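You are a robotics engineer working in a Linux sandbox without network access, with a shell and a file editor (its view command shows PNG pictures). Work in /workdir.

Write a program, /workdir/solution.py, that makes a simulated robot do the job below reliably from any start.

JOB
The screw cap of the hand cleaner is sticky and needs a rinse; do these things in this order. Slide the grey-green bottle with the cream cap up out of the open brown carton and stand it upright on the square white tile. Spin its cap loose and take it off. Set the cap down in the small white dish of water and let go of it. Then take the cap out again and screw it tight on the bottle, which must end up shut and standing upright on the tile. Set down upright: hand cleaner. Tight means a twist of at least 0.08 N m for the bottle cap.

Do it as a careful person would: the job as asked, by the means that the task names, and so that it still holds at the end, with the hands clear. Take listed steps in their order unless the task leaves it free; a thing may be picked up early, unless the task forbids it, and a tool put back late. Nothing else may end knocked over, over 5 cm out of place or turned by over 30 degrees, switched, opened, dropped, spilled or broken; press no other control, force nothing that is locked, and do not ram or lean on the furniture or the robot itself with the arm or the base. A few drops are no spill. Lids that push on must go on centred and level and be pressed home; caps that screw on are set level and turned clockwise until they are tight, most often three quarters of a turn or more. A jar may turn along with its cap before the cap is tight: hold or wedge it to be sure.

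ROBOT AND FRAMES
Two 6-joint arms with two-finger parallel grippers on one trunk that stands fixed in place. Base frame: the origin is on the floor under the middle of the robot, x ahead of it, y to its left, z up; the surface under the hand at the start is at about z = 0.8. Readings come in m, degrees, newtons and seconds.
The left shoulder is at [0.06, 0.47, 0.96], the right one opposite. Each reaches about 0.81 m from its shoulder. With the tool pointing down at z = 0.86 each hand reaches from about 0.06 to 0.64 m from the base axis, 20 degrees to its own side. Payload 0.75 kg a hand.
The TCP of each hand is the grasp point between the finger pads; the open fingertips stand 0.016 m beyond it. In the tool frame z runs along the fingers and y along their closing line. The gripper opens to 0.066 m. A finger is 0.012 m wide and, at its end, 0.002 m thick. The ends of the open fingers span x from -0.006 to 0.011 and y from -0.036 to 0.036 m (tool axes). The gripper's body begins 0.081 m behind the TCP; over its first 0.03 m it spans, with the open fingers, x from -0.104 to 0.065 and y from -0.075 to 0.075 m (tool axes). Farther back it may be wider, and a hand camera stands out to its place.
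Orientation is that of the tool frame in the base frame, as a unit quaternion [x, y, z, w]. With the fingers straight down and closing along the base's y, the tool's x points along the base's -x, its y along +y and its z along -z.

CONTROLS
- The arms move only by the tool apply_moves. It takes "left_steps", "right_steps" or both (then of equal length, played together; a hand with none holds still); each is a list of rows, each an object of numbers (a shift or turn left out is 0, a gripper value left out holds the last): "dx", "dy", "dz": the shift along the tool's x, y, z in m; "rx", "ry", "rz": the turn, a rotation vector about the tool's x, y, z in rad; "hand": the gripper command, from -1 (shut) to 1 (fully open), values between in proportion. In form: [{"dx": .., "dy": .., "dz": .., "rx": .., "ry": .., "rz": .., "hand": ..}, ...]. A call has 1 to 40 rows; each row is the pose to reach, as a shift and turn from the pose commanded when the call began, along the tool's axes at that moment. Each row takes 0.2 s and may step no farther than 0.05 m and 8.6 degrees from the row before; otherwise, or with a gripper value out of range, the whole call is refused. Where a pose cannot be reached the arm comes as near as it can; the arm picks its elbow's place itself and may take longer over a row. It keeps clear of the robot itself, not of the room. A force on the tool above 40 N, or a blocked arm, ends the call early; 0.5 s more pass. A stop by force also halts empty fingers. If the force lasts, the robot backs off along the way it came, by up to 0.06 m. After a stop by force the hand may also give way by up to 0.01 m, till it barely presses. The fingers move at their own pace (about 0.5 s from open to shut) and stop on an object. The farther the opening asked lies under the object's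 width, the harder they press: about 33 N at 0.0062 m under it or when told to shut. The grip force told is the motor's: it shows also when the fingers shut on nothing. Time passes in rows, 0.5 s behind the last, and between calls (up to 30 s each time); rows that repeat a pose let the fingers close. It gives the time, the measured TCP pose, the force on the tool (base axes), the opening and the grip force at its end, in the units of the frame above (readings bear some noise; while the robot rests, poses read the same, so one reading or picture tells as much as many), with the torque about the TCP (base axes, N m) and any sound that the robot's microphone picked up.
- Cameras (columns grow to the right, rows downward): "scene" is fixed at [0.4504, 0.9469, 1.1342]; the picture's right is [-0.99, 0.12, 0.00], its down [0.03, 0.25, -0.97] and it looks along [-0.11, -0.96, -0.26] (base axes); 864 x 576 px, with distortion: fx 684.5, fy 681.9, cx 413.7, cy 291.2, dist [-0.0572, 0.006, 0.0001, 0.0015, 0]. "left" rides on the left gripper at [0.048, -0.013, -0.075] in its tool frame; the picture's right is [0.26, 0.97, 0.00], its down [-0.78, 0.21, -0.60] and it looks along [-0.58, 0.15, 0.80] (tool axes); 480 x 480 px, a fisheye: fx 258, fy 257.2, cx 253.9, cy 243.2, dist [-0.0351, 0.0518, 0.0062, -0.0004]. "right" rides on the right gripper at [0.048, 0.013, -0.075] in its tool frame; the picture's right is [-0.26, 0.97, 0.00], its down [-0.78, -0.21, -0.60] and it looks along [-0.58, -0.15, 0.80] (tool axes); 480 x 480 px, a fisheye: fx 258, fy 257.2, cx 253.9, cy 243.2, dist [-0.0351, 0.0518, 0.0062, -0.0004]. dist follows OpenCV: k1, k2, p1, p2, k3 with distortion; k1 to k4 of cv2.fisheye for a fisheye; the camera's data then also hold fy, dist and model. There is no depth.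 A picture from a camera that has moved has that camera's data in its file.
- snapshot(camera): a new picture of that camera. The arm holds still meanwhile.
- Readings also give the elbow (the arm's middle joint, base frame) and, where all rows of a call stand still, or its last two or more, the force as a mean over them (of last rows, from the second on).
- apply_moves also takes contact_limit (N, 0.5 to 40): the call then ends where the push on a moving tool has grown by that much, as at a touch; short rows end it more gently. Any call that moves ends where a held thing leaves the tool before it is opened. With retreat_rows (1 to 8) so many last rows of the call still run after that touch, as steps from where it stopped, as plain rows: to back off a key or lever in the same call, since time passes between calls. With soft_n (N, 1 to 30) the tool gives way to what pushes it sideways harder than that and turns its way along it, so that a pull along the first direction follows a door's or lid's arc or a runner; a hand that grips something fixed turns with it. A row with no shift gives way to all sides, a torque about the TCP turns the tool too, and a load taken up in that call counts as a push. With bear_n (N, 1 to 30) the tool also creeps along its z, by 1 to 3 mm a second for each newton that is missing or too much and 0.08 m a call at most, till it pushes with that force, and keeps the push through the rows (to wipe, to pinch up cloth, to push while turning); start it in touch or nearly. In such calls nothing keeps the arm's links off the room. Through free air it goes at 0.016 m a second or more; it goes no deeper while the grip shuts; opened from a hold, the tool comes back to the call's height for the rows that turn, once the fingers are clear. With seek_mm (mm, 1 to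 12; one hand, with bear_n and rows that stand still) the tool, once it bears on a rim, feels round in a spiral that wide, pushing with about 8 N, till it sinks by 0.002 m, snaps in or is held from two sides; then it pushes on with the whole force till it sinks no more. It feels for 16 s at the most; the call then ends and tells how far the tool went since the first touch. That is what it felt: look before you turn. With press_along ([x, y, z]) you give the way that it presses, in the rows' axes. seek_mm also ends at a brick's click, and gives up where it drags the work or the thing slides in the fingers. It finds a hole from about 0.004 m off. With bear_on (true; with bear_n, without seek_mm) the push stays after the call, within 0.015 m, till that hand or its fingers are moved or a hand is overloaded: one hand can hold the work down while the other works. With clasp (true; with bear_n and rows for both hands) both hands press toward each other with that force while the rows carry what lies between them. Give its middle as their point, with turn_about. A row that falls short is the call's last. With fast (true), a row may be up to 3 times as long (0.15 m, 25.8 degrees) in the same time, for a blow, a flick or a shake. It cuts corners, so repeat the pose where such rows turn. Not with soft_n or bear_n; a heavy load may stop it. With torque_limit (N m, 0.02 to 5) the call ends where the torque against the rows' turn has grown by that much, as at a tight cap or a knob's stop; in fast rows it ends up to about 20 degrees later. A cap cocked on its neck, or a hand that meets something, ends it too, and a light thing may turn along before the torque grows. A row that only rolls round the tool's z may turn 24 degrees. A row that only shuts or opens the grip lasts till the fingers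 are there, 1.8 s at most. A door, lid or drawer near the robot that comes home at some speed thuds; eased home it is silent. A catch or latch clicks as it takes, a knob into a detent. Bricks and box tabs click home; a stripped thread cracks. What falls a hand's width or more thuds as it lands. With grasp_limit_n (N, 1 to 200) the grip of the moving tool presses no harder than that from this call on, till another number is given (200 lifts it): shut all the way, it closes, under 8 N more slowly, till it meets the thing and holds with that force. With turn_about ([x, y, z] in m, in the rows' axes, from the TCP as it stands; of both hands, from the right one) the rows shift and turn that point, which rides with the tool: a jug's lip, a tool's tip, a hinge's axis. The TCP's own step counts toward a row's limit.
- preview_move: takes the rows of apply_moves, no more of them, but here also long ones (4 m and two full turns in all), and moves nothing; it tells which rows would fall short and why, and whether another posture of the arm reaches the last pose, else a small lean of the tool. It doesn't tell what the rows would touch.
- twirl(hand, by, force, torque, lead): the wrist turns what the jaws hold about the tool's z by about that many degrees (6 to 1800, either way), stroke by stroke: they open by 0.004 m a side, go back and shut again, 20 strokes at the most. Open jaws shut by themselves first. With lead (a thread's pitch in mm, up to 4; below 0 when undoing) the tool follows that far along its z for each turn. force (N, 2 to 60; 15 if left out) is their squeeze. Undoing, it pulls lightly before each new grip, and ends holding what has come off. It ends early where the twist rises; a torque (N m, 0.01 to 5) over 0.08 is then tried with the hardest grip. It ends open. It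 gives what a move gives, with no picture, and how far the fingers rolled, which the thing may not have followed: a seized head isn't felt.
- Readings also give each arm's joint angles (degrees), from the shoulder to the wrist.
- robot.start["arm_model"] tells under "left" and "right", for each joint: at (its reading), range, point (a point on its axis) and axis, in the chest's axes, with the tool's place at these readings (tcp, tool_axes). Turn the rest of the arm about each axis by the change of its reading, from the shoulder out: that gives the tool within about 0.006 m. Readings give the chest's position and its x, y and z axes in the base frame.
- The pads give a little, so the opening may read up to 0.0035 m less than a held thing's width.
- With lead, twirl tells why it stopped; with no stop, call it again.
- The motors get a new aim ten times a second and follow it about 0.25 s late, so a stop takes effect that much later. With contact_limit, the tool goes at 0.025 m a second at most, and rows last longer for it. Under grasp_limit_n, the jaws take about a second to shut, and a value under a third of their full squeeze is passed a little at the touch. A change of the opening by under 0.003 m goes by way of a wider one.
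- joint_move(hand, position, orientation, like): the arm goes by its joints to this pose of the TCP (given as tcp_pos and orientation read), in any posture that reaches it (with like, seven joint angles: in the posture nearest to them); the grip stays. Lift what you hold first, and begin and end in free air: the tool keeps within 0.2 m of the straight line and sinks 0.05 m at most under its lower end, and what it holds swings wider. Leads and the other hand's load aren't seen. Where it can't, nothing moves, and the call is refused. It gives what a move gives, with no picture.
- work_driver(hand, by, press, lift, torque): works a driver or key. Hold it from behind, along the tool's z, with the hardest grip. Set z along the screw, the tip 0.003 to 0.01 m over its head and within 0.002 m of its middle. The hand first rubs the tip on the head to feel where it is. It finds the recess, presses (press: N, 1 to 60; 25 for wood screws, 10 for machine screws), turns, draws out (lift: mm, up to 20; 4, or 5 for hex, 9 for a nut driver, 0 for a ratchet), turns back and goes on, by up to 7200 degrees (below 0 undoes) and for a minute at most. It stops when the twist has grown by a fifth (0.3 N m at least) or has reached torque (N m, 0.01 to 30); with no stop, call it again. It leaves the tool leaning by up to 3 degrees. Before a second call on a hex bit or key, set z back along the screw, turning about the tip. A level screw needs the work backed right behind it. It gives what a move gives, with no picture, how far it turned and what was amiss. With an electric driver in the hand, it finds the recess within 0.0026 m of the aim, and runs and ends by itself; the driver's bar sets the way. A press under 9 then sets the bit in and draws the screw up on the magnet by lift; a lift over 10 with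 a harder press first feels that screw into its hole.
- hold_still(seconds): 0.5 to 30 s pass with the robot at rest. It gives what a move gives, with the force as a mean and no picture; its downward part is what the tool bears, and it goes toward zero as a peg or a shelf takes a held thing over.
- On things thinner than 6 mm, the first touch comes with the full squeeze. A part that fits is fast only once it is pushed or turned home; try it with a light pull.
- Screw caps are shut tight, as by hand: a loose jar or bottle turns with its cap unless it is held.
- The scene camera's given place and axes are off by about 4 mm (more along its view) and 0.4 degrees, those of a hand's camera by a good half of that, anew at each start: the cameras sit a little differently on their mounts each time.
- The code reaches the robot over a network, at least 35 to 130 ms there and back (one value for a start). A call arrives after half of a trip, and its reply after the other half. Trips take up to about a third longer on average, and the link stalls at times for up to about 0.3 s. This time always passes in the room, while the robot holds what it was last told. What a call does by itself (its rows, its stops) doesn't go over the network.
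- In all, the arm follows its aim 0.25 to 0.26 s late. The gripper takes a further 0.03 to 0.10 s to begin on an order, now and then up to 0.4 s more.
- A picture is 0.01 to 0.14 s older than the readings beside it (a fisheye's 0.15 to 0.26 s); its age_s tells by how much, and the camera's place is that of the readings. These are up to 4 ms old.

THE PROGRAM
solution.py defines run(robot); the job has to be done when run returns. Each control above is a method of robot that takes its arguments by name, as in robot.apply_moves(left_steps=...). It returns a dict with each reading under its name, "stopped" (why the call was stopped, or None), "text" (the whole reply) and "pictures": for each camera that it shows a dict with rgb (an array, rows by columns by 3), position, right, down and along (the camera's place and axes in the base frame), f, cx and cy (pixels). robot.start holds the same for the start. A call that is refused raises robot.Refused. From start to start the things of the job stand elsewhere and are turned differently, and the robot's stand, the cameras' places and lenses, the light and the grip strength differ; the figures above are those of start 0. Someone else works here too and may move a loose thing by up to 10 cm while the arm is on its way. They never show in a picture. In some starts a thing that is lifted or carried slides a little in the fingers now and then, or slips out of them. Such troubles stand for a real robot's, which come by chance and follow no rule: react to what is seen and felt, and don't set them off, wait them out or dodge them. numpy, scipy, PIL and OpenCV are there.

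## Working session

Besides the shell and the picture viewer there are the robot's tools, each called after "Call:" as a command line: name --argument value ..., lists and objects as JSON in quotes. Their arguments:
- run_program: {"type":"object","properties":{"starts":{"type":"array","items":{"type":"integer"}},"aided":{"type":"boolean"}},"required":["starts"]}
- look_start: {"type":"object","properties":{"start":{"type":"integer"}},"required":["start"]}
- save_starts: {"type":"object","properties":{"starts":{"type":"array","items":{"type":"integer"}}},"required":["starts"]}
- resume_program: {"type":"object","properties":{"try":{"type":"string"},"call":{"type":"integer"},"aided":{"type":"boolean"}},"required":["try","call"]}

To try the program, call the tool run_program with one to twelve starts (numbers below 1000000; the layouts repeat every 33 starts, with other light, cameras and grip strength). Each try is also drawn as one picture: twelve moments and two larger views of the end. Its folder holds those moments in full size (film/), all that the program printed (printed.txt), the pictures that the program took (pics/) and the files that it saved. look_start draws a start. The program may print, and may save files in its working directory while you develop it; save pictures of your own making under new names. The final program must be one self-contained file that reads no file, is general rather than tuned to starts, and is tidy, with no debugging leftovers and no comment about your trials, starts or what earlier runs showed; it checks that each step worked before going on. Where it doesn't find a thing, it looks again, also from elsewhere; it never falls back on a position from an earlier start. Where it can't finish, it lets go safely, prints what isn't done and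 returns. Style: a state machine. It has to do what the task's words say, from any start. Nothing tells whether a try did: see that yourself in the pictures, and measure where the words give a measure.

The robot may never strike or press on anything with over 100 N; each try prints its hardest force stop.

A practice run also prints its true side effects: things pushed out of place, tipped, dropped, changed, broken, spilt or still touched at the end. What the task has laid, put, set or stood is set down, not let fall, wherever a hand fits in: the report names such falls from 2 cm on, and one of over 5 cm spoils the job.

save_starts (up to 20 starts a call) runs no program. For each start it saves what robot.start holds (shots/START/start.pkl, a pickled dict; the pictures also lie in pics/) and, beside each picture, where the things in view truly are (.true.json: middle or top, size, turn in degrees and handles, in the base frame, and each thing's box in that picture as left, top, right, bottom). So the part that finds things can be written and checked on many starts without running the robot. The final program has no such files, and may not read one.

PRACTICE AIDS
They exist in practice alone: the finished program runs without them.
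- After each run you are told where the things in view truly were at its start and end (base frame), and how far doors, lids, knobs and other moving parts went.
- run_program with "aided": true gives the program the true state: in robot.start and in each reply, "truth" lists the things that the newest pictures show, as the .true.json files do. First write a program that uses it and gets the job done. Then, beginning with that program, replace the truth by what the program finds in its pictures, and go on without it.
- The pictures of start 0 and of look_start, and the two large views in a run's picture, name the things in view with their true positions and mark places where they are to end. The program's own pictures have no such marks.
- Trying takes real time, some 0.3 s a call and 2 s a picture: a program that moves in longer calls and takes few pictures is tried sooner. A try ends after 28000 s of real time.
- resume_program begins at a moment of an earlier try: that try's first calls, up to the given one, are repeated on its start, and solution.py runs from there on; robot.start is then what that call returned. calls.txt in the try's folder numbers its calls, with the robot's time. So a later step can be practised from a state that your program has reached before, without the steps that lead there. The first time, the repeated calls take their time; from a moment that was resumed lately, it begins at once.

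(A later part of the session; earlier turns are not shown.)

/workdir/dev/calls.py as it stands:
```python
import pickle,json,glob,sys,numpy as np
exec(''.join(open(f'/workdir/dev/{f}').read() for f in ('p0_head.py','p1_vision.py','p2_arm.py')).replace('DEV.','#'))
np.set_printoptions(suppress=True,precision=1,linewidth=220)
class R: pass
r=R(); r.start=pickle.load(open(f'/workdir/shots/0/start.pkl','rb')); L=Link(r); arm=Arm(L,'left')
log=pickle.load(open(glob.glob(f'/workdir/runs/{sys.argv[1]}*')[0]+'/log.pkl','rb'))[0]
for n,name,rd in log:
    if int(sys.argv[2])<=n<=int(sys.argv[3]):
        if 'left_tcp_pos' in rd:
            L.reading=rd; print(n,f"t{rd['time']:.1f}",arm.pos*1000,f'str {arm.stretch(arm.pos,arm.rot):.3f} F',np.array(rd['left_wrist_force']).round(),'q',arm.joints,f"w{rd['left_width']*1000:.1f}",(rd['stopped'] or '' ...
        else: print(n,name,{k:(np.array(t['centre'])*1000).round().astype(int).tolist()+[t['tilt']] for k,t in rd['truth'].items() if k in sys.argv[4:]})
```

Call:
run_program --starts '[10,30,13,0,22,21,14,19]' --aided true

```text
start 10: the program ran to its end; ended at 171 s after 108 calls; force stops 0; side effects: cleaner bottle/cap is still touched; picture: runs/016_start10/film.png
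truly, at the start (base frame, m): hand cleaner bottle middle [0.545, -0.062, 0.869], turned 66.0 degrees; baking tile top [0.593, 0.14, 0.805], turned 111.0 degrees; bottle cap middle [0.545, -0.062, 0.936], turned 66.0 degrees; mixing dish top [0.571, 0.351, 0.804], turned 167.0 degrees; open carton middle [0.55, -0.07, 0.842], turned 90.0 degrees; baking tile middle [0.593, 0.14, 0.803], turned 111.0 degrees; mixing dish middle [0.571, 0.351, 0.813], turned 167.0 degrees
truly, at the end (base frame, m): hand cleaner bottle middle [0.563, 0.158, 0.871], turned 105.0 degrees; baking tile top [0.593, 0.14, 0.805], turned 111.0 degrees; bottle cap middle [0.564, 0.158, 0.941], turned 94.0 degrees; mixing dish top [0.571, 0.351, 0.804], turned 167.0 degrees; baking tile middle [0.593, 0.14, 0.803], turned 111.0 degrees; mixing dish middle [0.571, 0.351, 0.813], turned 167.0 degrees; open carton middle [0.55, -0.07, 0.842], turned 90.0 degrees; second left small parts cabinet drawer middle [0.7, 0.43, 0.975], slid to 0.0 (shut 0.0, open 0.125); third left small parts cabinet drawer middle [0.7, 0.43, 0.902], slid to 0.0 (shut 0.0, open 0.125); top left small parts cabinet drawer middle [0.7, 0.43, 1.048], slid to 0.0 (shut 0.0, open 0.125); bottom left small parts cabinet drawer middle [0.7, 0.43, 0.829], slid to 0.0 (shut 0.0, open 0.125); copper mica jar middle [0.868, 0.076, 0.819], turned 25.0 degrees; clay block middle [0.872, 0.201, 0.808], turned 65.0 degrees; clear plastic box middle [0.861, 0.056, 0.818], turned 64.0 degrees; copper mica jar lid middle [0.873, 0.065, 0.819], turned 25.0 degrees; silver mica jar middle [0.881, 0.033, 0.819], turned -17.0 degrees
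truly, parts that move: top left small parts cabinet drawer slides from 0 (shut) to 125 (open) mm: 0 at the start, 0 to 0 on the way, 0 at the end; second left small parts cabinet drawer slides from 0 (shut) to 125 (open) mm: 0 at the start, 0 to 0 on the way, 0 at the end; third left small parts cabinet drawer slides from 0 (shut) to 125 (open) mm: 0 at the start, 0 to 0 on the way, 0 at the end; top second small parts cabinet drawer slides from 0 (shut) to 125 (open) mm: 0 at the start, 0 to 0 on the way, 0 at the end; second second small parts cabinet drawer slides from 0 (shut) to 125 (open) mm: 0 at the start, 0 to 0 on the way, 0 at the end; bottom left small parts cabinet drawer slides from 0 (shut) to 125 (open) mm: 0 at the start, 0 to 0 on the way, 0 at the end
failed in unscrew the cap did not come off

start 30: the program ran to its end; ended at 45 s after 29 calls; force stops 0; side effects: cleaner bottle/cap is still touched; picture: runs/016_start30/film.png
truly, at the start (base frame, m): hand cleaner bottle middle [0.545, -0.062, 0.869], turned 66.0 degrees; baking tile top [0.457, 0.126, 0.805], turned -176.0 degrees; bottle cap middle [0.545, -0.062, 0.936], turned 66.0 degrees; mixing dish top [0.553, 0.417, 0.804], turned -108.0 degrees; baking tile middle [0.457, 0.126, 0.803], turned -176.0 degrees
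truly, at the end (base frame, m): hand cleaner bottle middle [0.436, 0.118, 0.929], turned 80.0 degrees; baking tile top [0.457, 0.126, 0.805], turned -176.0 degrees; bottle cap middle [0.434, 0.119, 0.996], turned 80.0 degrees; mixing dish top [0.553, 0.417, 0.804], turned -108.0 degrees; baking tile middle [0.457, 0.126, 0.803], turned -176.0 degrees; open carton middle [0.55, -0.07, 0.842], turned 90.0 degrees; mixing dish middle [0.553, 0.417, 0.813], turned -108.0 degrees; second left small parts cabinet drawer middle [0.7, 0.43, 0.975], slid to 0.0 (shut 0.0, open 0.125); top left small parts cabinet drawer middle [0.7, 0.43, 1.048], slid to 0.0 (shut 0.0, open 0.125); third left small parts cabinet drawer middle [0.7, 0.43, 0.902], slid to 0.0 (shut 0.0, open 0.125); bottom left small parts cabinet drawer middle [0.7, 0.43, 0.829], slid to 0.0 (shut 0.0, open 0.125)
truly, parts that move: top left small parts cabinet drawer slides from 0 (shut) to 125 (open) mm: 0 at the start, 0 to 0 on the way, 0 at the end; second left small parts cabinet drawer slides from 0 (shut) to 125 (open) mm: 0 at the start, 0 to 0 on the way, 0 at the end; third left small parts cabinet drawer slides from 0 (shut) to 125 (open) mm: 0 at the start, 0 to 0 on the way, 0 at the end; top second small parts cabinet drawer slides from 0 (shut) to 125 (open) mm: 0 at the start, 0 to 0 on the way, 0 at the end; second second small parts cabinet drawer slides from 0 (shut) to 125 (open) mm: 0 at the start, 0 to 0 on the way, 0 at the end; bottom left small parts cabinet drawer slides from 0 (shut) to 125 (open) mm: 0 at the start, 0 to 0 on the way, 0 at the end
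failed in stand_bottle cannot find the tile

start 13: the program ran to its end; ended at 32 s after 21 calls; force stops 1, the hardest at 40 N; side effects: cleaner bottle/cap is still touched; picture: runs/016_start13/film.png
truly, at the start (base frame, m): hand cleaner bottle middle [0.545, -0.112, 0.869], turned 66.0 degrees; baking tile top [0.512, 0.056, 0.805], turned -87.0 degrees; bottle cap middle [0.545, -0.112, 0.936], turned 66.0 degrees; mixing dish top [0.408, 0.232, 0.804], turned 19.0 degrees; mixing dish middle [0.408, 0.232, 0.813], turned 19.0 degrees; open carton middle [0.55, -0.12, 0.842], turned 90.0 degrees; baking tile middle [0.512, 0.056, 0.803], turned -87.0 degrees
truly, at the end (base frame, m): hand cleaner bottle middle [0.543, -0.106, 0.87], turned 67.0 degrees; baking tile top [0.512, 0.056, 0.805], turned -87.0 degrees; bottle cap middle [0.544, -0.107, 0.937], turned 67.0 degrees; mixing dish top [0.408, 0.232, 0.804], turned 19.0 degrees; open carton middle [0.55, -0.12, 0.842], turned 90.0 degrees; baking tile middle [0.512, 0.056, 0.803], turned -87.0 degrees; clay mould pack middle [0.774, -0.242, 0.824], turned -43.0 degrees; melamine board middle [0.742, -0.363, 0.802], turned 89.0 degrees; clear plastic box middle [0.861, 0.006, 0.818], turned 64.0 degrees; silver mica jar lid middle [0.877, -0.029, 0.819], turned -17.0 degrees; copper mica jar middle [0.868, 0.026, 0.819], turned 25.0 degrees; copper mica jar lid middle [0.873, 0.015, 0.819], turned 25.0 degrees; silver mica jar middle [0.881, -0.017, 0.819], turned -17.0 degrees; letter stamp middle [0.814, -0.349, 0.851], turned 41.0 degrees; letter stamp middle [0.82, -0.342, 0.851], turned 41.0 degrees; letter stamp middle [0.801, -0.361, 0.843], turned 41.0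 degrees
failed in pick_bottle the arm was stopped

start 0: the program ran to its end; ended at 317 s after 181 calls; force stops 0; side effects: none; picture: runs/016_start0/film.png
truly, at the start (base frame, m): hand cleaner bottle middle [0.495, -0.012, 0.869], turned 66.0 degrees; baking tile top [0.411, 0.249, 0.805], turned 98.0 degrees; bottle cap middle [0.495, -0.012, 0.936], turned 66.0 degrees; mixing dish top [0.513, 0.398, 0.804], turned -135.0 degrees; baking tile middle [0.411, 0.249, 0.803], turned 98.0 degrees; mixing dish middle [0.513, 0.398, 0.813], turned -135.0 degrees; open carton middle [0.5, -0.02, 0.842], turned 90.0 degrees
truly, at the end (base frame, m): hand cleaner bottle middle [0.404, 0.235, 0.871], turned 26.0 degrees; baking tile top [0.411, 0.249, 0.805], turned 98.0 degrees; bottle cap middle [0.404, 0.235, 0.938], turned 96.0 degrees; mixing dish top [0.515, 0.398, 0.804], turned -133.0 degrees; baking tile middle [0.411, 0.249, 0.803], turned 98.0 degrees; mixing dish middle [0.515, 0.398, 0.813], turned -133.0 degrees; open carton middle [0.5, -0.02, 0.842], turned 90.0 degrees
done

start 22: the program ran to its end; ended at 32 s after 21 calls; force stops 1, the hardest at 40 N; side effects: cleaner bottle/cap is still touched; picture: runs/016_start22/film.png
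truly, at the start (base frame, m): hand cleaner bottle middle [0.545, -0.112, 0.869], turned 66.0 degrees; baking tile top [0.485, 0.046, 0.805], turned 175.0 degrees; bottle cap middle [0.545, -0.112, 0.936], turned 66.0 degrees; mixing dish top [0.595, 0.235, 0.804], turned -114.0 degrees; open carton middle [0.55, -0.12, 0.842], turned 90.0 degrees; baking tile middle [0.485, 0.046, 0.803], turned 175.0 degrees; mixing dish middle [0.595, 0.235, 0.813], turned -114.0 degrees; top left small parts cabinet drawer middle [0.7, 0.38, 1.048], slid to 0.0 (shut 0.0, open 0.125)
truly, at the end (base frame, m): hand cleaner bottle middle [0.541, -0.111, 0.871], turned 66.0 degrees; baking tile top [0.485, 0.046, 0.805], turned 175.0 degrees; bottle cap middle [0.542, -0.112, 0.938], turned 66.0 degrees; mixing dish top [0.595, 0.235, 0.804], turned -114.0 degrees; open carton middle [0.55, -0.12, 0.842], turned 90.0 degrees; baking tile middle [0.485, 0.046, 0.803], turned 175.0 degrees; clay mould pack middle [0.774, -0.242, 0.824], turned -43.0 degrees; melamine board middle [0.742, -0.363, 0.802], turned 89.0 degrees; clear plastic box middle [0.861, 0.006, 0.818], turned 64.0 degrees; silver mica jar lid middle [0.877, -0.029, 0.819], turned -17.0 degrees; mixing dish middle [0.595, 0.235, 0.813], turned -114.0 degrees; letter stamp middle [0.814, -0.349, 0.851], turned 41.0 degrees; letter stamp middle [0.82, -0.342, 0.851], turned 41.0 degrees; copper mica jar middle [0.868, 0.026, 0.819], turned 25.0 degrees; letter stamp middle [0.801, -0.361, 0.843], turned 41.0 degrees; letter stamp middle [0.807, -0.355, 0.843], turned 41.0 degrees
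truly, parts that move: top left small parts cabinet drawer slides from 0 (shut) to 125 (open) mm: 0 at the start, 0 to 0 on the way, 0 at the end; second left small parts cabinet drawer slides from 0 (shut) to 125 (open) mm: 0 at the start, 0 to 0 on the way, 0 at the end; third left small parts cabinet drawer slides from 0 (shut) to 125 (open) mm: 0 at the start, 0 to 0 on the way, 0 at the end
failed in pick_bottle the arm was stopped

start 21: the program ran to its end; ended at 178 s after 121 calls; force stops 0; side effects: cleaner bottle/cap is still touched; picture: runs/016_start21/film.png
truly, at the start (base frame, m): hand cleaner bottle middle [0.545, -0.062, 0.869], turned 66.0 degrees; baking tile top [0.576, 0.106, 0.805], turned 176.0 degrees; bottle cap middle [0.545, -0.062, 0.936], turned 66.0 degrees; mixing dish top [0.407, 0.275, 0.804], turned 93.0 degrees; mixing dish middle [0.407, 0.275, 0.813], turned 93.0 degrees; baking tile middle [0.576, 0.106, 0.803], turned 176.0 degrees; open carton middle [0.55, -0.07, 0.842], turned 90.0 degrees
truly, at the end (base frame, m): hand cleaner bottle middle [0.557, 0.133, 0.871], turned 71.0 degrees; baking tile top [0.575, 0.106, 0.805], turned 176.0 degrees; bottle cap middle [0.557, 0.132, 0.941], turned 35.0 degrees; mixing dish top [0.407, 0.275, 0.804], turned 93.0 degrees; baking tile middle [0.575, 0.106, 0.803], turned 176.0 degrees; open carton middle [0.55, -0.07, 0.842], turned 90.0 degrees; mixing dish middle [0.407, 0.275, 0.813], turned 93.0 degrees; marbled clay charm middle [0.699, 0.43, 0.96], turned 180.0 degrees; second left small parts cabinet drawer middle [0.7, 0.43, 0.975], slid to 0.0 (shut 0.0, open 0.125); third left small parts cabinet drawer middle [0.7, 0.43,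 0.902], slid to 0.0 (shut 0.0, open 0.125); marbled clay charm middle [0.699, 0.43, 0.887], turned 140.0 degrees; copper mica jar middle [0.868, 0.076, 0.819], turned 25.0 degrees; top left small parts cabinet drawer middle [0.7, 0.43, 1.048], slid to 0.0 (shut 0.0, open 0.125); clear plastic box middle [0.861, 0.056, 0.818], turned 64.0 degrees; copper mica jar lid middle [0.873, 0.065, 0.819], turned 25.0 degrees; silver mica jar middle [0.881, 0.033, 0.819], turned -17.0 degrees
truly, parts that move: top left small parts cabinet drawer slides from 0 (shut) to 125 (open) mm: 0 at the start, 0 to 0 on the way, 0 at the end; second left small parts cabinet drawer slides from 0 (shut) to 125 (open) mm: 0 at the start, 0 to 0 on the way, 0 at the end; third left small parts cabinet drawer slides from 0 (shut) to 125 (open) mm: 0 at the start, 0 to 0 on the way, 0 at the end
failed in unscrew the cap did not come off

start 14: the program ran to its end; ended at 35 s after 23 calls; force stops 0; side effects: none; picture: runs/016_start14/film.png
truly, at the start (base frame, m): hand cleaner bottle middle [0.495, -0.062, 0.869], turned 66.0 degrees; baking tile top [0.519, 0.12, 0.805], turned -111.0 degrees; bottle cap middle [0.495, -0.062, 0.936], turned 66.0 degrees; mixing dish top [0.539, 0.329, 0.804], turned 118.0 degrees; open carton middle [0.5, -0.07, 0.842], turned 90.0 degrees; baking tile middle [0.519, 0.12, 0.803], turned -111.0 degrees
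truly, at the end (base frame, m): hand cleaner bottle middle [0.493, -0.063, 0.869], turned 74.0 degrees; baking tile top [0.519, 0.12, 0.805], turned -111.0 degrees; bottle cap middle [0.493, -0.063, 0.936], turned 74.0 degrees; mixing dish top [0.539, 0.329, 0.804], turned 118.0 degrees; open carton middle [0.5, -0.07, 0.842], turned 90.0 degrees; baking tile middle [0.519, 0.12, 0.803], turned -111.0 degrees; clay mould pack middle [0.724, -0.191, 0.824], turned -43.0 degrees; melamine board middle [0.692, -0.313, 0.802], turned 89.0 degrees; clear plastic box middle [0.811, 0.057, 0.818], turned 65.0 degrees; silver mica jar lid middle [0.827, 0.021, 0.819], turned -17.0 degrees; letter stamp middle [0.764, -0.298, 0.851], turned 41.0 degrees; letter stamp middle [0.77, -0.292, 0.851], turned 41.0 degrees; letter stamp middle [0.751, -0.311, 0.843], turned 41.0 degrees; letter stamp middle [0.757, -0.305, 0.843], turned 41.0 degrees; letter stamp middle [0.777, -0.286, 0.851], turned 41.0 degrees; letter stamp middle [0.764, -0.299, 0.843], turned 41.0 degrees
failed in pick_bottle the bottle slipped out of the fingers

start 19: the program ran to its end; ended at 61 s after 38 calls; force stops 0; side effects: cleaner bottle/cap is still touched; picture: runs/016_start19/film.png
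truly, at the start (base frame, m): hand cleaner bottle middle [0.495, -0.062, 0.869], turned 66.0 degrees; baking tile top [0.494, 0.103, 0.805], turned 171.0 degrees; bottle cap middle [0.495, -0.062, 0.936], turned 66.0 degrees; mixing dish top [0.495, 0.41, 0.804], turned 8.0 degrees; open carton middle [0.5, -0.07, 0.842], turned 90.0 degrees; baking tile middle [0.494, 0.103, 0.803], turned 171.0 degrees; clay mould pack middle [0.724, -0.191, 0.824], turned -43.0 degrees
truly, at the end (base frame, m): hand cleaner bottle middle [0.467, 0.121, 0.899], turned 87.0 degrees; baking tile top [0.494, 0.103, 0.805], turned 171.0 degrees; bottle cap middle [0.468, 0.121, 0.966], turned 87.0 degrees; mixing dish top [0.495, 0.41, 0.804], turned 8.0 degrees; baking tile middle [0.494, 0.103, 0.803], turned 171.0 degrees; open carton middle [0.5, -0.07, 0.842], turned 90.0 degrees; mixing dish middle [0.495, 0.41, 0.813], turned 8.0 degrees; clear plastic box middle [0.811, 0.057, 0.818], turned 65.0 degrees; clay block middle [0.822, 0.201, 0.808], turned 65.0 degrees; silver mica jar lid middle [0.827, 0.021, 0.819], turned -17.0 degrees; silver mica jar middle [0.831, 0.033, 0.819], turned -17.0 degrees; clay mould pack middle [0.724, -0.191, 0.824], turned -43.0 degrees; clear plastic tray middle [0.865, 0.221, 0.81], turned 65.0 degrees
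failed in stand_bottle cannot find the tile
```

```bash
cd /workdir/runs; f(){ grep -v '^  \|Traceback\|^$' 016_start$1/out.txt | sed "s/{'cap.*//" | cut -c1-170; }; for s in 14 30 19; do echo "--- $s"; f $s | tail -13; done; for s in 10 21; do echo "--- $s"; f $s | grep -v 'see CAP\|see BODY' | sed -n '/stand_bottle/,$p' | grep -v 'pressed\|see BOT'; done; cd ../dev; python calls.py 016_start13 14 19;  python calls.py 016_start22 14 19
```

```text
--- 14
[2] mount [ 1.4 -0.8  2.4] 0.91
[2] == find_bottle 2.6
[3]   scan BOTTLE [7.5 7.4 4.5 4.3 3.2 3.1] [ 499.1 -104.9  931.9] 
[3] == pick_bottle 2.6
[5]   scan TILE [5.1 5.1 4.5] [386.  -97.6 788.5] 
[7]   scan TILE [7.1 5.  4.9 4.6] [533.8  88.8 805.8] 
[10]   see BOTTLE 0.74 at [495.1 -66.3 938.9] tilt [ 1.2 -1.9] in hand [ 16.4  26.5 114.4] B[495 -62 869] y66 t0 C[495 -62 936] y66 t0
[13]   see BOTTLE 0.75 at [496.7 -63.3 935.7] tilt [ 1.8 -1.6] in hand [13.9  3.6 61.3] B[495 -62 869] y66 t0 C[495 -62 936] y66 t0
[16]   see BOTTLE 0.75 at [496.1 -63.8 935.2] tilt [ 2.  -1.5] in hand [ 8.8 -0.4 22.9] B[495 -62 869] y66 t0 C[495 -62 936] y66 t0
[19]   see BOTTLE 0.82 at [495.7 -63.8 935. ] tilt [ 2.1 -1.5] in hand [ 4.3 -0.4  8. ] B[495 -62 869] y66 t0 C[495 -62 936] y66 t0
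[21] lift 0.0 [-2.3 -1.6 34.4]
<run_path>.Trouble: the bottle slipped out of the fingers
[23] B[493 -63 869] y74 t0 C[493 -63 936] y74 t0
--- 30
[5]   scan TILE [8.3 5.2 4.2] [440.4 123.7 798.9] 
[8]   see BOTTLE 0.65 at [548.8 -50.4 927.7] tilt [0.6 1. ] in hand [ 24.4  16.7 146.5] B[545 -62 869] y66 t0 C[545 -62 936] y66 t0
[11]   see BOTTLE 0.75 at [549.7 -51.6 930. ] tilt [0.6 1.1] in hand [ 8.1 -2.3 60.8] B[545 -62 869] y66 t0 C[545 -62 936] y66 t0
[14]   see BOTTLE 0.7 at [549.8 -52.7 931.2] tilt [0.7 1.1] in hand [ 3.2 -0.5 22.6] B[545 -62 869] y66 t0 C[545 -62 936] y66 t0
[17]   see BOTTLE 0.79 at [549.5 -53.  931.4] tilt [0.7 1.1] in hand [ 4.5 -0.7  8.9] B[545 -62 869] y66 t0 C[545 -62 936] y66 t0
[19] lift 23.8 [-0.1  1.5 20.9]
[20] lift 23.8 [  2.3  -1.4 106.4]
[20] == stand_bottle 32.8
[21]   see BOTTLE 0.73 at [ 552.1  -54.5 1037.9] tilt [1.2 1.2] in hand [ 4.9 -0.   8.6] B[549 -59 974] y67 t1 C[ 549  -61 1041] y67 t1
[24]   scan TILE [4.2] [ 466.4 -227.3  798.2] 
[26]   scan TILE [5.1 4.8] [ 460.1 -223.9  815.7] 
<run_path>.Trouble: cannot find the tile
[29] B[436 118 929] y80 t2 C[434 119 996] y80 t2
--- 19
[19]   see BOTTLE 0.69 at [510.6 -48.1 935.8] tilt [-3.6  4.1] in hand [6.  0.6 9.6] B[495 -62 869] y66 t0 C[495 -62 936] y66 t0
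[21] lift 23.0 [ 2.   2.  23.9]
[22] lift 23.0 [  7.3   7.3 103.2]
[22] == stand_bottle 37.5
[23]   see BOTTLE 0.66 at [ 518.   -41.6 1039.8] tilt [-4.6  4.2] in hand [ 7.1 -0.4 10.1] B[508 -55 977] y66 t1 C[ 507  -54 1044] y66 t2
[27]   scan TILE [4.9] [395.4 -51.4 810.4] 
[30]   scan TILE [8.7 8.7 8.7 8.7] [506.3  93.9 802.3] 
[30]   see WHOLE_BODY 0.67 at [494.2 135.1 992.7] tilt [-1.3  1. ] in hand [  7.2 -20.2  15.3] B[482 139 926] y87 t1 C[482 140 993] y87 t1
[30] miss [-13.9 -20.6  -0. ] true [ -13.9  -17.1 -123. ]
[33]   scan TILE [5.  5.  4.4] [395.8 -51.3 808.7] 
[35]   scan TILE [4.8] [ 532.3 -189.6  802. ] 
<run_path>.Trouble: cannot find the tile
[38] B[467 121 899] y87 t1 C[468 121 966] y87 t1
--- 10
[22] == stand_bottle 36.5
[26]   scan TILE [8.  8.  8.  7.7 5.2] [571.8 146.5 812.8] 
[26]   see WHOLE_BODY 0.62 at [553.9 170.7 999.3] tilt [-0.4  1.2] in hand [-1.8 -9.4  7.7] B[556 154 934] y91 t2 C[ 554  156 1001] y91 t2
[26] miss [-4.5 -6.  -0. ] true [   9.5    2.3 -131. ]
[28]   scan TILE [6.6 6.6 6.6 5.  4.9] [582.4 157.9 801.5] 
[28]   see WHOLE_BODY 0.61 at [552.1 172.2 970.4] tilt [0.5 1.5] in hand [ 0.9 -6.2  9.3] B[553 152 908] y91 t1 C[551 153 975] y91 t1
[28] miss [ 4.5  1.5 -0. ] true [  12.5    4.3 -105. ]
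[30] down 0.01 [-3.   0.3 11.3] [ 1.  -2.2  3.9] B[554 153 889] y90 t1 C[553 154 956] y90 t1
[32] down 0.0 [-1.   1.1 -1.6] [-6.2  4.3  2.8] B[555 154 876] y90 t1 C[555 155 943] y90 t1
[34] down -0.0 [ 0.2  0.1 -4.1] [-4.9  2.5  3.1] B[557 152 873] y90 t2 C[556 153 940] y90 t2
[36] == face_bottle 56.2
[39]   scan TILE [9.8 4.6] [581.  125.6 810.8] 
[39] on tile [-28.7  23.   -1.2] [-2.9  1.6  0. ]
[45] == unscrew 68.2
[49]   gap [-1.4  0.1  0.9]
[52]   gap [-1.6  0.4  0.4]
[54] twisted 0.05 [-10.9   6.4   9.7] [-6.6 -3.5 -9.9] 23.4
[58]   gap [-1.7  0.3  0.5]
[60] twisted 0.0 [-13.2   9.9   8.6] [ -7.5  -1.  -11. ] 23.9
[65]   gap [-1.5  0.1  1.3]
[69]   gap [-1.6  0.2  1.1]
[71] twisted -0.07 [-17.9  13.    0. ] [-8.  -3.2 -9.4] 23.6
[76]   gap [-1.7  0.2  1.9]
[80]   gap [-1.6  0.2  1.5]
[82] twisted 0.02 [-17.3  11.7   0.9] [-7.2 -4.9 -9.3] 23.6
[87]   gap [-1.6  0.3  2.4]
[89]   gap [-1.7  0.4  2.5]
[91] twisted -0.05 [-17.4  12.2   0.2] [-5.6 -2.5 -9. ] 23.8
[96]   gap [0.  0.1 2.8]
[100]   gap [0.  0.  2.9]
[102]   gap [0.1 0.  2.8]
[105]   gap [0.4 0.2 2.7]
<run_path>.Trouble: the cap did not come off
[108] B[563 158 871] y105 t1 C[564 158 941] y94 t1
--- 21
[21] == stand_bottle 33.2
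[26]   scan TILE [6.6 6.6 5.3 4.8] [580.8 119.2 809.4] 
[26]   see WHOLE_BODY 0.67 at [557.7 160.  996.2] tilt [ 0.7 -0.6] in hand [ 5.8 23.3 14.2] B[551 148 925] y91 t0 C[551 148 992] y91 t0
[26] miss [ -6.1 -26.6  -0. ] true [  -1.5  -24.  -122. ]
[28]   scan TILE [5.  4.3 4.3] [424.8 -44.6 799.1] 
[30]   scan TILE [6.7 6.7 5. ] [573.  117.5 812.5] 
[30]   see WHOLE_BODY 0.53 at [546.5 133.3 962.8] tilt [ 1.9 -0.4] in hand [ 8.6 21.1  9.8] B[544 124 894] y91 t1 C[545 123 961] y91 t1
[30] miss [-2.6  0.5 -0. ] true [  5.5   0.  -91. ]
[32] down 0.01 [ 1.8  0.4 12.1] [ 3.1 -2.1  3.9] B[544 125 881] y91 t1 C[544 124 948] y91 t1
[34] down 0.0 [-0.6 -1.2  2.3] [ 3.5 -4.1  3.7] B[542 123 871] y91 t0 C[542 123 939] y91 t0
[36] down -0.0 [ 0.2 -0.7  1.7] [-0.1 -1.4  6.5] B[542 123 871] y91 t0 C[542 123 938] y91 t0
[38] == face_bottle 56.7
[47] == unscrew 68.2
[50]   gap [-0.4 -0.1  0.1]
[54]   gap [-0.5  0.   0.3]
[58]   gap [-0.5  0.   0.4]
[60]   gap [-0.4 -0.   0.2]
[62] twisted -0.09 [-11.   12.   15.4] [-3.9 -2.6  2. ] 23.5
[67]   gap [-0.3 -0.2  0.6]
[70]   gap [-0.4 -0.1  0.7]
[72] twisted -0.08 [-16.8  18.   16.8] [-2.3  1.4  0. ] 24.1
[77]   gap [-0.9 -1.1  1.3]
[81]   gap [-0.3 -0.1  1.1]
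[85]   gap [-0.5  0.   1.3]
[87] twisted -0.07 [-12.1  12.    8.6] [-2.7 -3.1  4.6] 23.5
[92]   gap [-0.5  0.   1.9]
[94]   gap [-0.6  0.2  2. ]
[96] twisted -0.07 [-11.6  10.7   6.1] [-1.5 -3.2  5.4] 23.8
[101]   gap [-0.8  0.3  3.1]
[104]   gap [-0.8  0.4  2.9]
[106] twisted -0.14 [-9.9 12.5  7.7] [-0.9 -2.9  5.4] 23.8
[111]   gap [-0.2  0.   2.9]
[115]   gap [-0.  -0.   2.8]
[118]   gap [-0.3 -0.4  2.9]
<run_path>.Trouble: the cap did not come off
[121] B[557 133 871] y71 t1 C[557 132 941] y35 t1
14 t24.7 [ 539.6 -104.8  938.4] str 0.563 F [-15.  16.   6.] q [  55.2   55.1   54.4 -106.    20.1  113.4] w65.9 
15 t26.5 [ 539.9 -105.2  941.1] str 0.563 F [ 5. -5. -6.] q [  55.2   55.    54.3 -106.9   20.1  114.4] w65.9 
16 t28.0 [ 539.5 -105.3  940.4] str 0.563 F [ 14. -18. -10.] q [  55.2   55.    54.5 -107.6   20.2  114.9] w65.9 
17 snap left {}
18 t29.8 [ 538.7 -105.5  940.6] str 0.563 F [ 10. -14.  -3.] q [  55.3   54.9   54.7 -107.6   20.2  114.4] w23.3 
19 t31.4 [ 537.4 -101.2  941.4] str 0.561 F [-3.  3.  0.] q [  55.2   53.6   55.7 -101.    19.6  108. ] w23.3 stopped in row 5 (left hand): the force on the tool passed i
14 snap left {}
15 t26.8 [ 534.  -111.   939.5] str 0.565 F [-15.  17.   6.] q [  56.2   55.6   53.4 -105.3   21.4  108. ] w66.0 
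16 t28.6 [ 534.3 -113.3  946.3] str 0.567 F [-1.  4. -6.] q [  56.3   55.7   52.3 -103.4   21.4  106.4] w66.0 
17 snap left {}
18 t30.4 [ 534.  -114.6  949.2] str 0.567 F [ 3. -3. -1.] q [  56.3   55.6   52.2 -104.6   21.3  107.4] w23.1 
19 t31.8 [ 532.2 -113.1  950.3] str 0.567 F [-2.  3.  1.] q [ 56.5  54.9  52.4 -99.1  21.2 101.6] w23.1 stopped in row 4 (left hand): the force on the tool passed i
```

```bash
cd /workdir/dev; python calls.py 016_start10 52 66 cap bottle | cut -c1-150; grep -A3 '^\[52\]\|^\[58\]\|^\[105\]' ../runs/016_start10/out.txt | grep 'see\|pressed' | cut -c1-170; python calls.py 016_start21 84 92 cap bottle | cut -c1-150;  python calls.py 016_start21 115 119 cap bottle | cut -c1-150; python rv.py 016_start10 52 58 105 016_start21 85 016_start30 24w 016_start14 5w 7w 016_start19 33w
```

```text
52 snap left {'bottle': [558, 151, 871, 0], 'cap': [558, 151, 938, 0]}
53 t79.9 [558.  156.9 956.6] str 0.556 F [16. -7. 24.] q [ 25.6  37.3  57.7  21.1  68.8 -47.7] w23.6 
54 t83.0 [551.  153.2 947.8] str 0.553 F [-11.   6.  10.] q [ 36.2  36.4  59.5 -10.8  67.   42.7] w23.4 
55 t85.0 [554.3 153.6 952. ] str 0.555 F [-12.   9.  -3.] q [ 36.   36.5  58.6 -10.9  67.2  42.6] w38.4 
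56 t88.4 [558.4 155.9 959.6] str 0.553 F [-9.  4.  0.] q [ 25.6  36.2  59.5  21.7  66.7 -47.9] w38.4 
57 t89.8 [558.  157.2 957.4] str 0.552 F [ 2. -2.  2.] q [ 25.5  36.2  60.   21.9  66.4 -48.2] w38.4 
58 snap left {'bottle': [558, 151, 871, 0], 'cap': [558, 151, 939, 0]}
59 t92.8 [556.2 158.5 956.4] str 0.550 F [-7.  1. 14.] q [ 25.4  35.8  60.9  22.1  66.2 -48.6] w23.9 
60 t95.8 [550.5 156.2 946.4] str 0.550 F [-13.  10.   9.] q [ 36.6  35.9  60.8 -12.8  66.2  44.4] w23.9 
61 t97.8 [552.1 156.4 948.1] str 0.550 F [-8.  7. -4.] q [ 36.6  35.9  60.7 -13.1  66.1  44.4] w37.8 
62 t101.3 [561.8 155.5 967.7] str 0.555 F [-22.   8.  -4.] q [ 25.3  36.2  58.2  22.4  67.2 -48.1] w37.8 
63 t102.7 [559.4 157.3 959.6] str 0.553 F [ 7. -2.  5.] q [ 25.4  36.2  59.5  21.9  66.6 -48.2] w37.8 
64 t104.3 [557.9 157.7 958.6] str 0.553 F [-10.   4.  -1.] q [ 25.4  36.3  59.4  21.8  67.2 -48. ] w37.8 
65 snap left {'bottle': [558, 154, 871, 0], 'cap': [558, 154, 939, 0]}
66 t106.1 [558.5 161.7 958.4] str 0.553 F [-18.   7.  -3.] q [ 25.   36.3  59.4  21.9  67.7 -48.2] w37.8 
[52]   see CAP 0.77 at [558.8 152.2 946.8] tilt [-3.9  1.4] in hand [ 0.6  0.1 11.8] B[558 151 871] y90 t0 C[558 151 938] y90 t0
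[52]   see BODY 0.7 at [560.5 151.8 946.3] tilt [-3.8  1.4] in hand [-0.1  1.5 12.6] B[558 151 871] y90 t0 C[558 151 938] y90 t0
[53] pressed 11 [16.4 -7.1 24.5] [ 0.4  0.2 -1.1] 23.6
[58]   see CAP 0.77 at [559.4 153.  947.5] tilt [-3.9  1.4] in hand [ 0.6  0.2 10.9] B[558 151 871] y91 t0 C[558 151 939] y164 t0
[58]   see BODY 0.73 at [561.1 152.6 947. ] tilt [-3.8  1.4] in hand [-0.   1.7 11.7] B[558 151 871] y91 t0 C[558 151 939] y164 t0
[59] pressed 13 [-6.9  1.  13.9] [-1.8  1.3 -1. ] 23.9
[65]   see CAP 0.78 at [559.5 155.5 947.7] tilt [-3.9  1.4] in hand [ 2.6  1.3 10.9] B[558 154 871] y96 t0 C[558 154 939] y-124 t0
[105]   see CAP 0.7 at [562.  161.3 954. ] tilt [-3.9  1.5] in hand [ 0.1  0.5 12.4] B[563 160 880] y105 t1 C[563 160 950] y94 t1
[105]   see BODY 0.76 at [561.5 160.9 951.3] tilt [-3.9  1.5] in hand [ 1.1  0.2 15. ] B[563 160 880] y105 t1 C[563 160 950] y94 t1
84 t122.6 [555.  128.6 945.5] str 0.563 F [ 1. -1.  1.] q [ 29.6  40.   54.4  16.5  67.8 -46.2] w38.1 
85 snap left {'bottle': [557, 125, 871, 0], 'cap': [557, 125, 939, 0]}
86 t125.4 [555.1 128.8 945.3] str 0.563 F [12. -5. 16.] q [ 29.6  40.1  54.4  16.5  67.7 -46.2] w23.5 
87 t128.4 [552.3 125.5 950.1] str 0.558 F [-12.  12.   9.] q [ 41.3  38.7  57.  -21.3  65.7  46.8] w23.5 
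88 t130.3 [551.8 124.3 949.5] str 0.560 F [-2.  1.  3.] q [ 41.2  39.2  56.  -20.5  66.6  46.1] w38.4 
89 t133.5 [553.4 129.5 940.1] str 0.552 F [-23.  12.  -2.] q [ 29.4  37.9  59.8  18.   62.5 -47.3] w38.4 
90 t134.8 [553.8 127.2 942.2] str 0.555 F [-24.  12.  -4.] q [ 29.4  38.6  58.2  18.4  63.8 -47.3] w38.4 
91 t136.6 [554.2 127.2 942.7] str 0.554 F [ 24. -14.   1.] q [ 29.3  38.3  58.7  18.6  63.2 -47.7] w38.4 
92 snap left {'bottle': [557, 128, 871, 0], 'cap': [557, 128, 940, 0]}
115 snap left {'bottle': [556, 133, 871, 0], 'cap': [556, 133, 941, 0]}
116 t173.9 [554.4 133.5 950.8] str 0.564 F [ 18. -13.   1.] q [35.1 39.1 53.8 -2.8 68.7  0.7] w23.5 
117 t175.4 [553.9 133.3 962.1] str 0.569 F [ -7.   5. -12.] q [35.2 39.2 51.4 -2.7 71.2  0.3] w23.5 
118 snap left {'bottle': [555, 135, 883, 1], 'cap': [555, 134, 952, 1]}
119 t177.8 [556.8 132.1 950.8] str 0.566 F [ 17. -12.  13.] q [35.  39.7 52.9 -2.6 68.8  0.2] w23.5 
```

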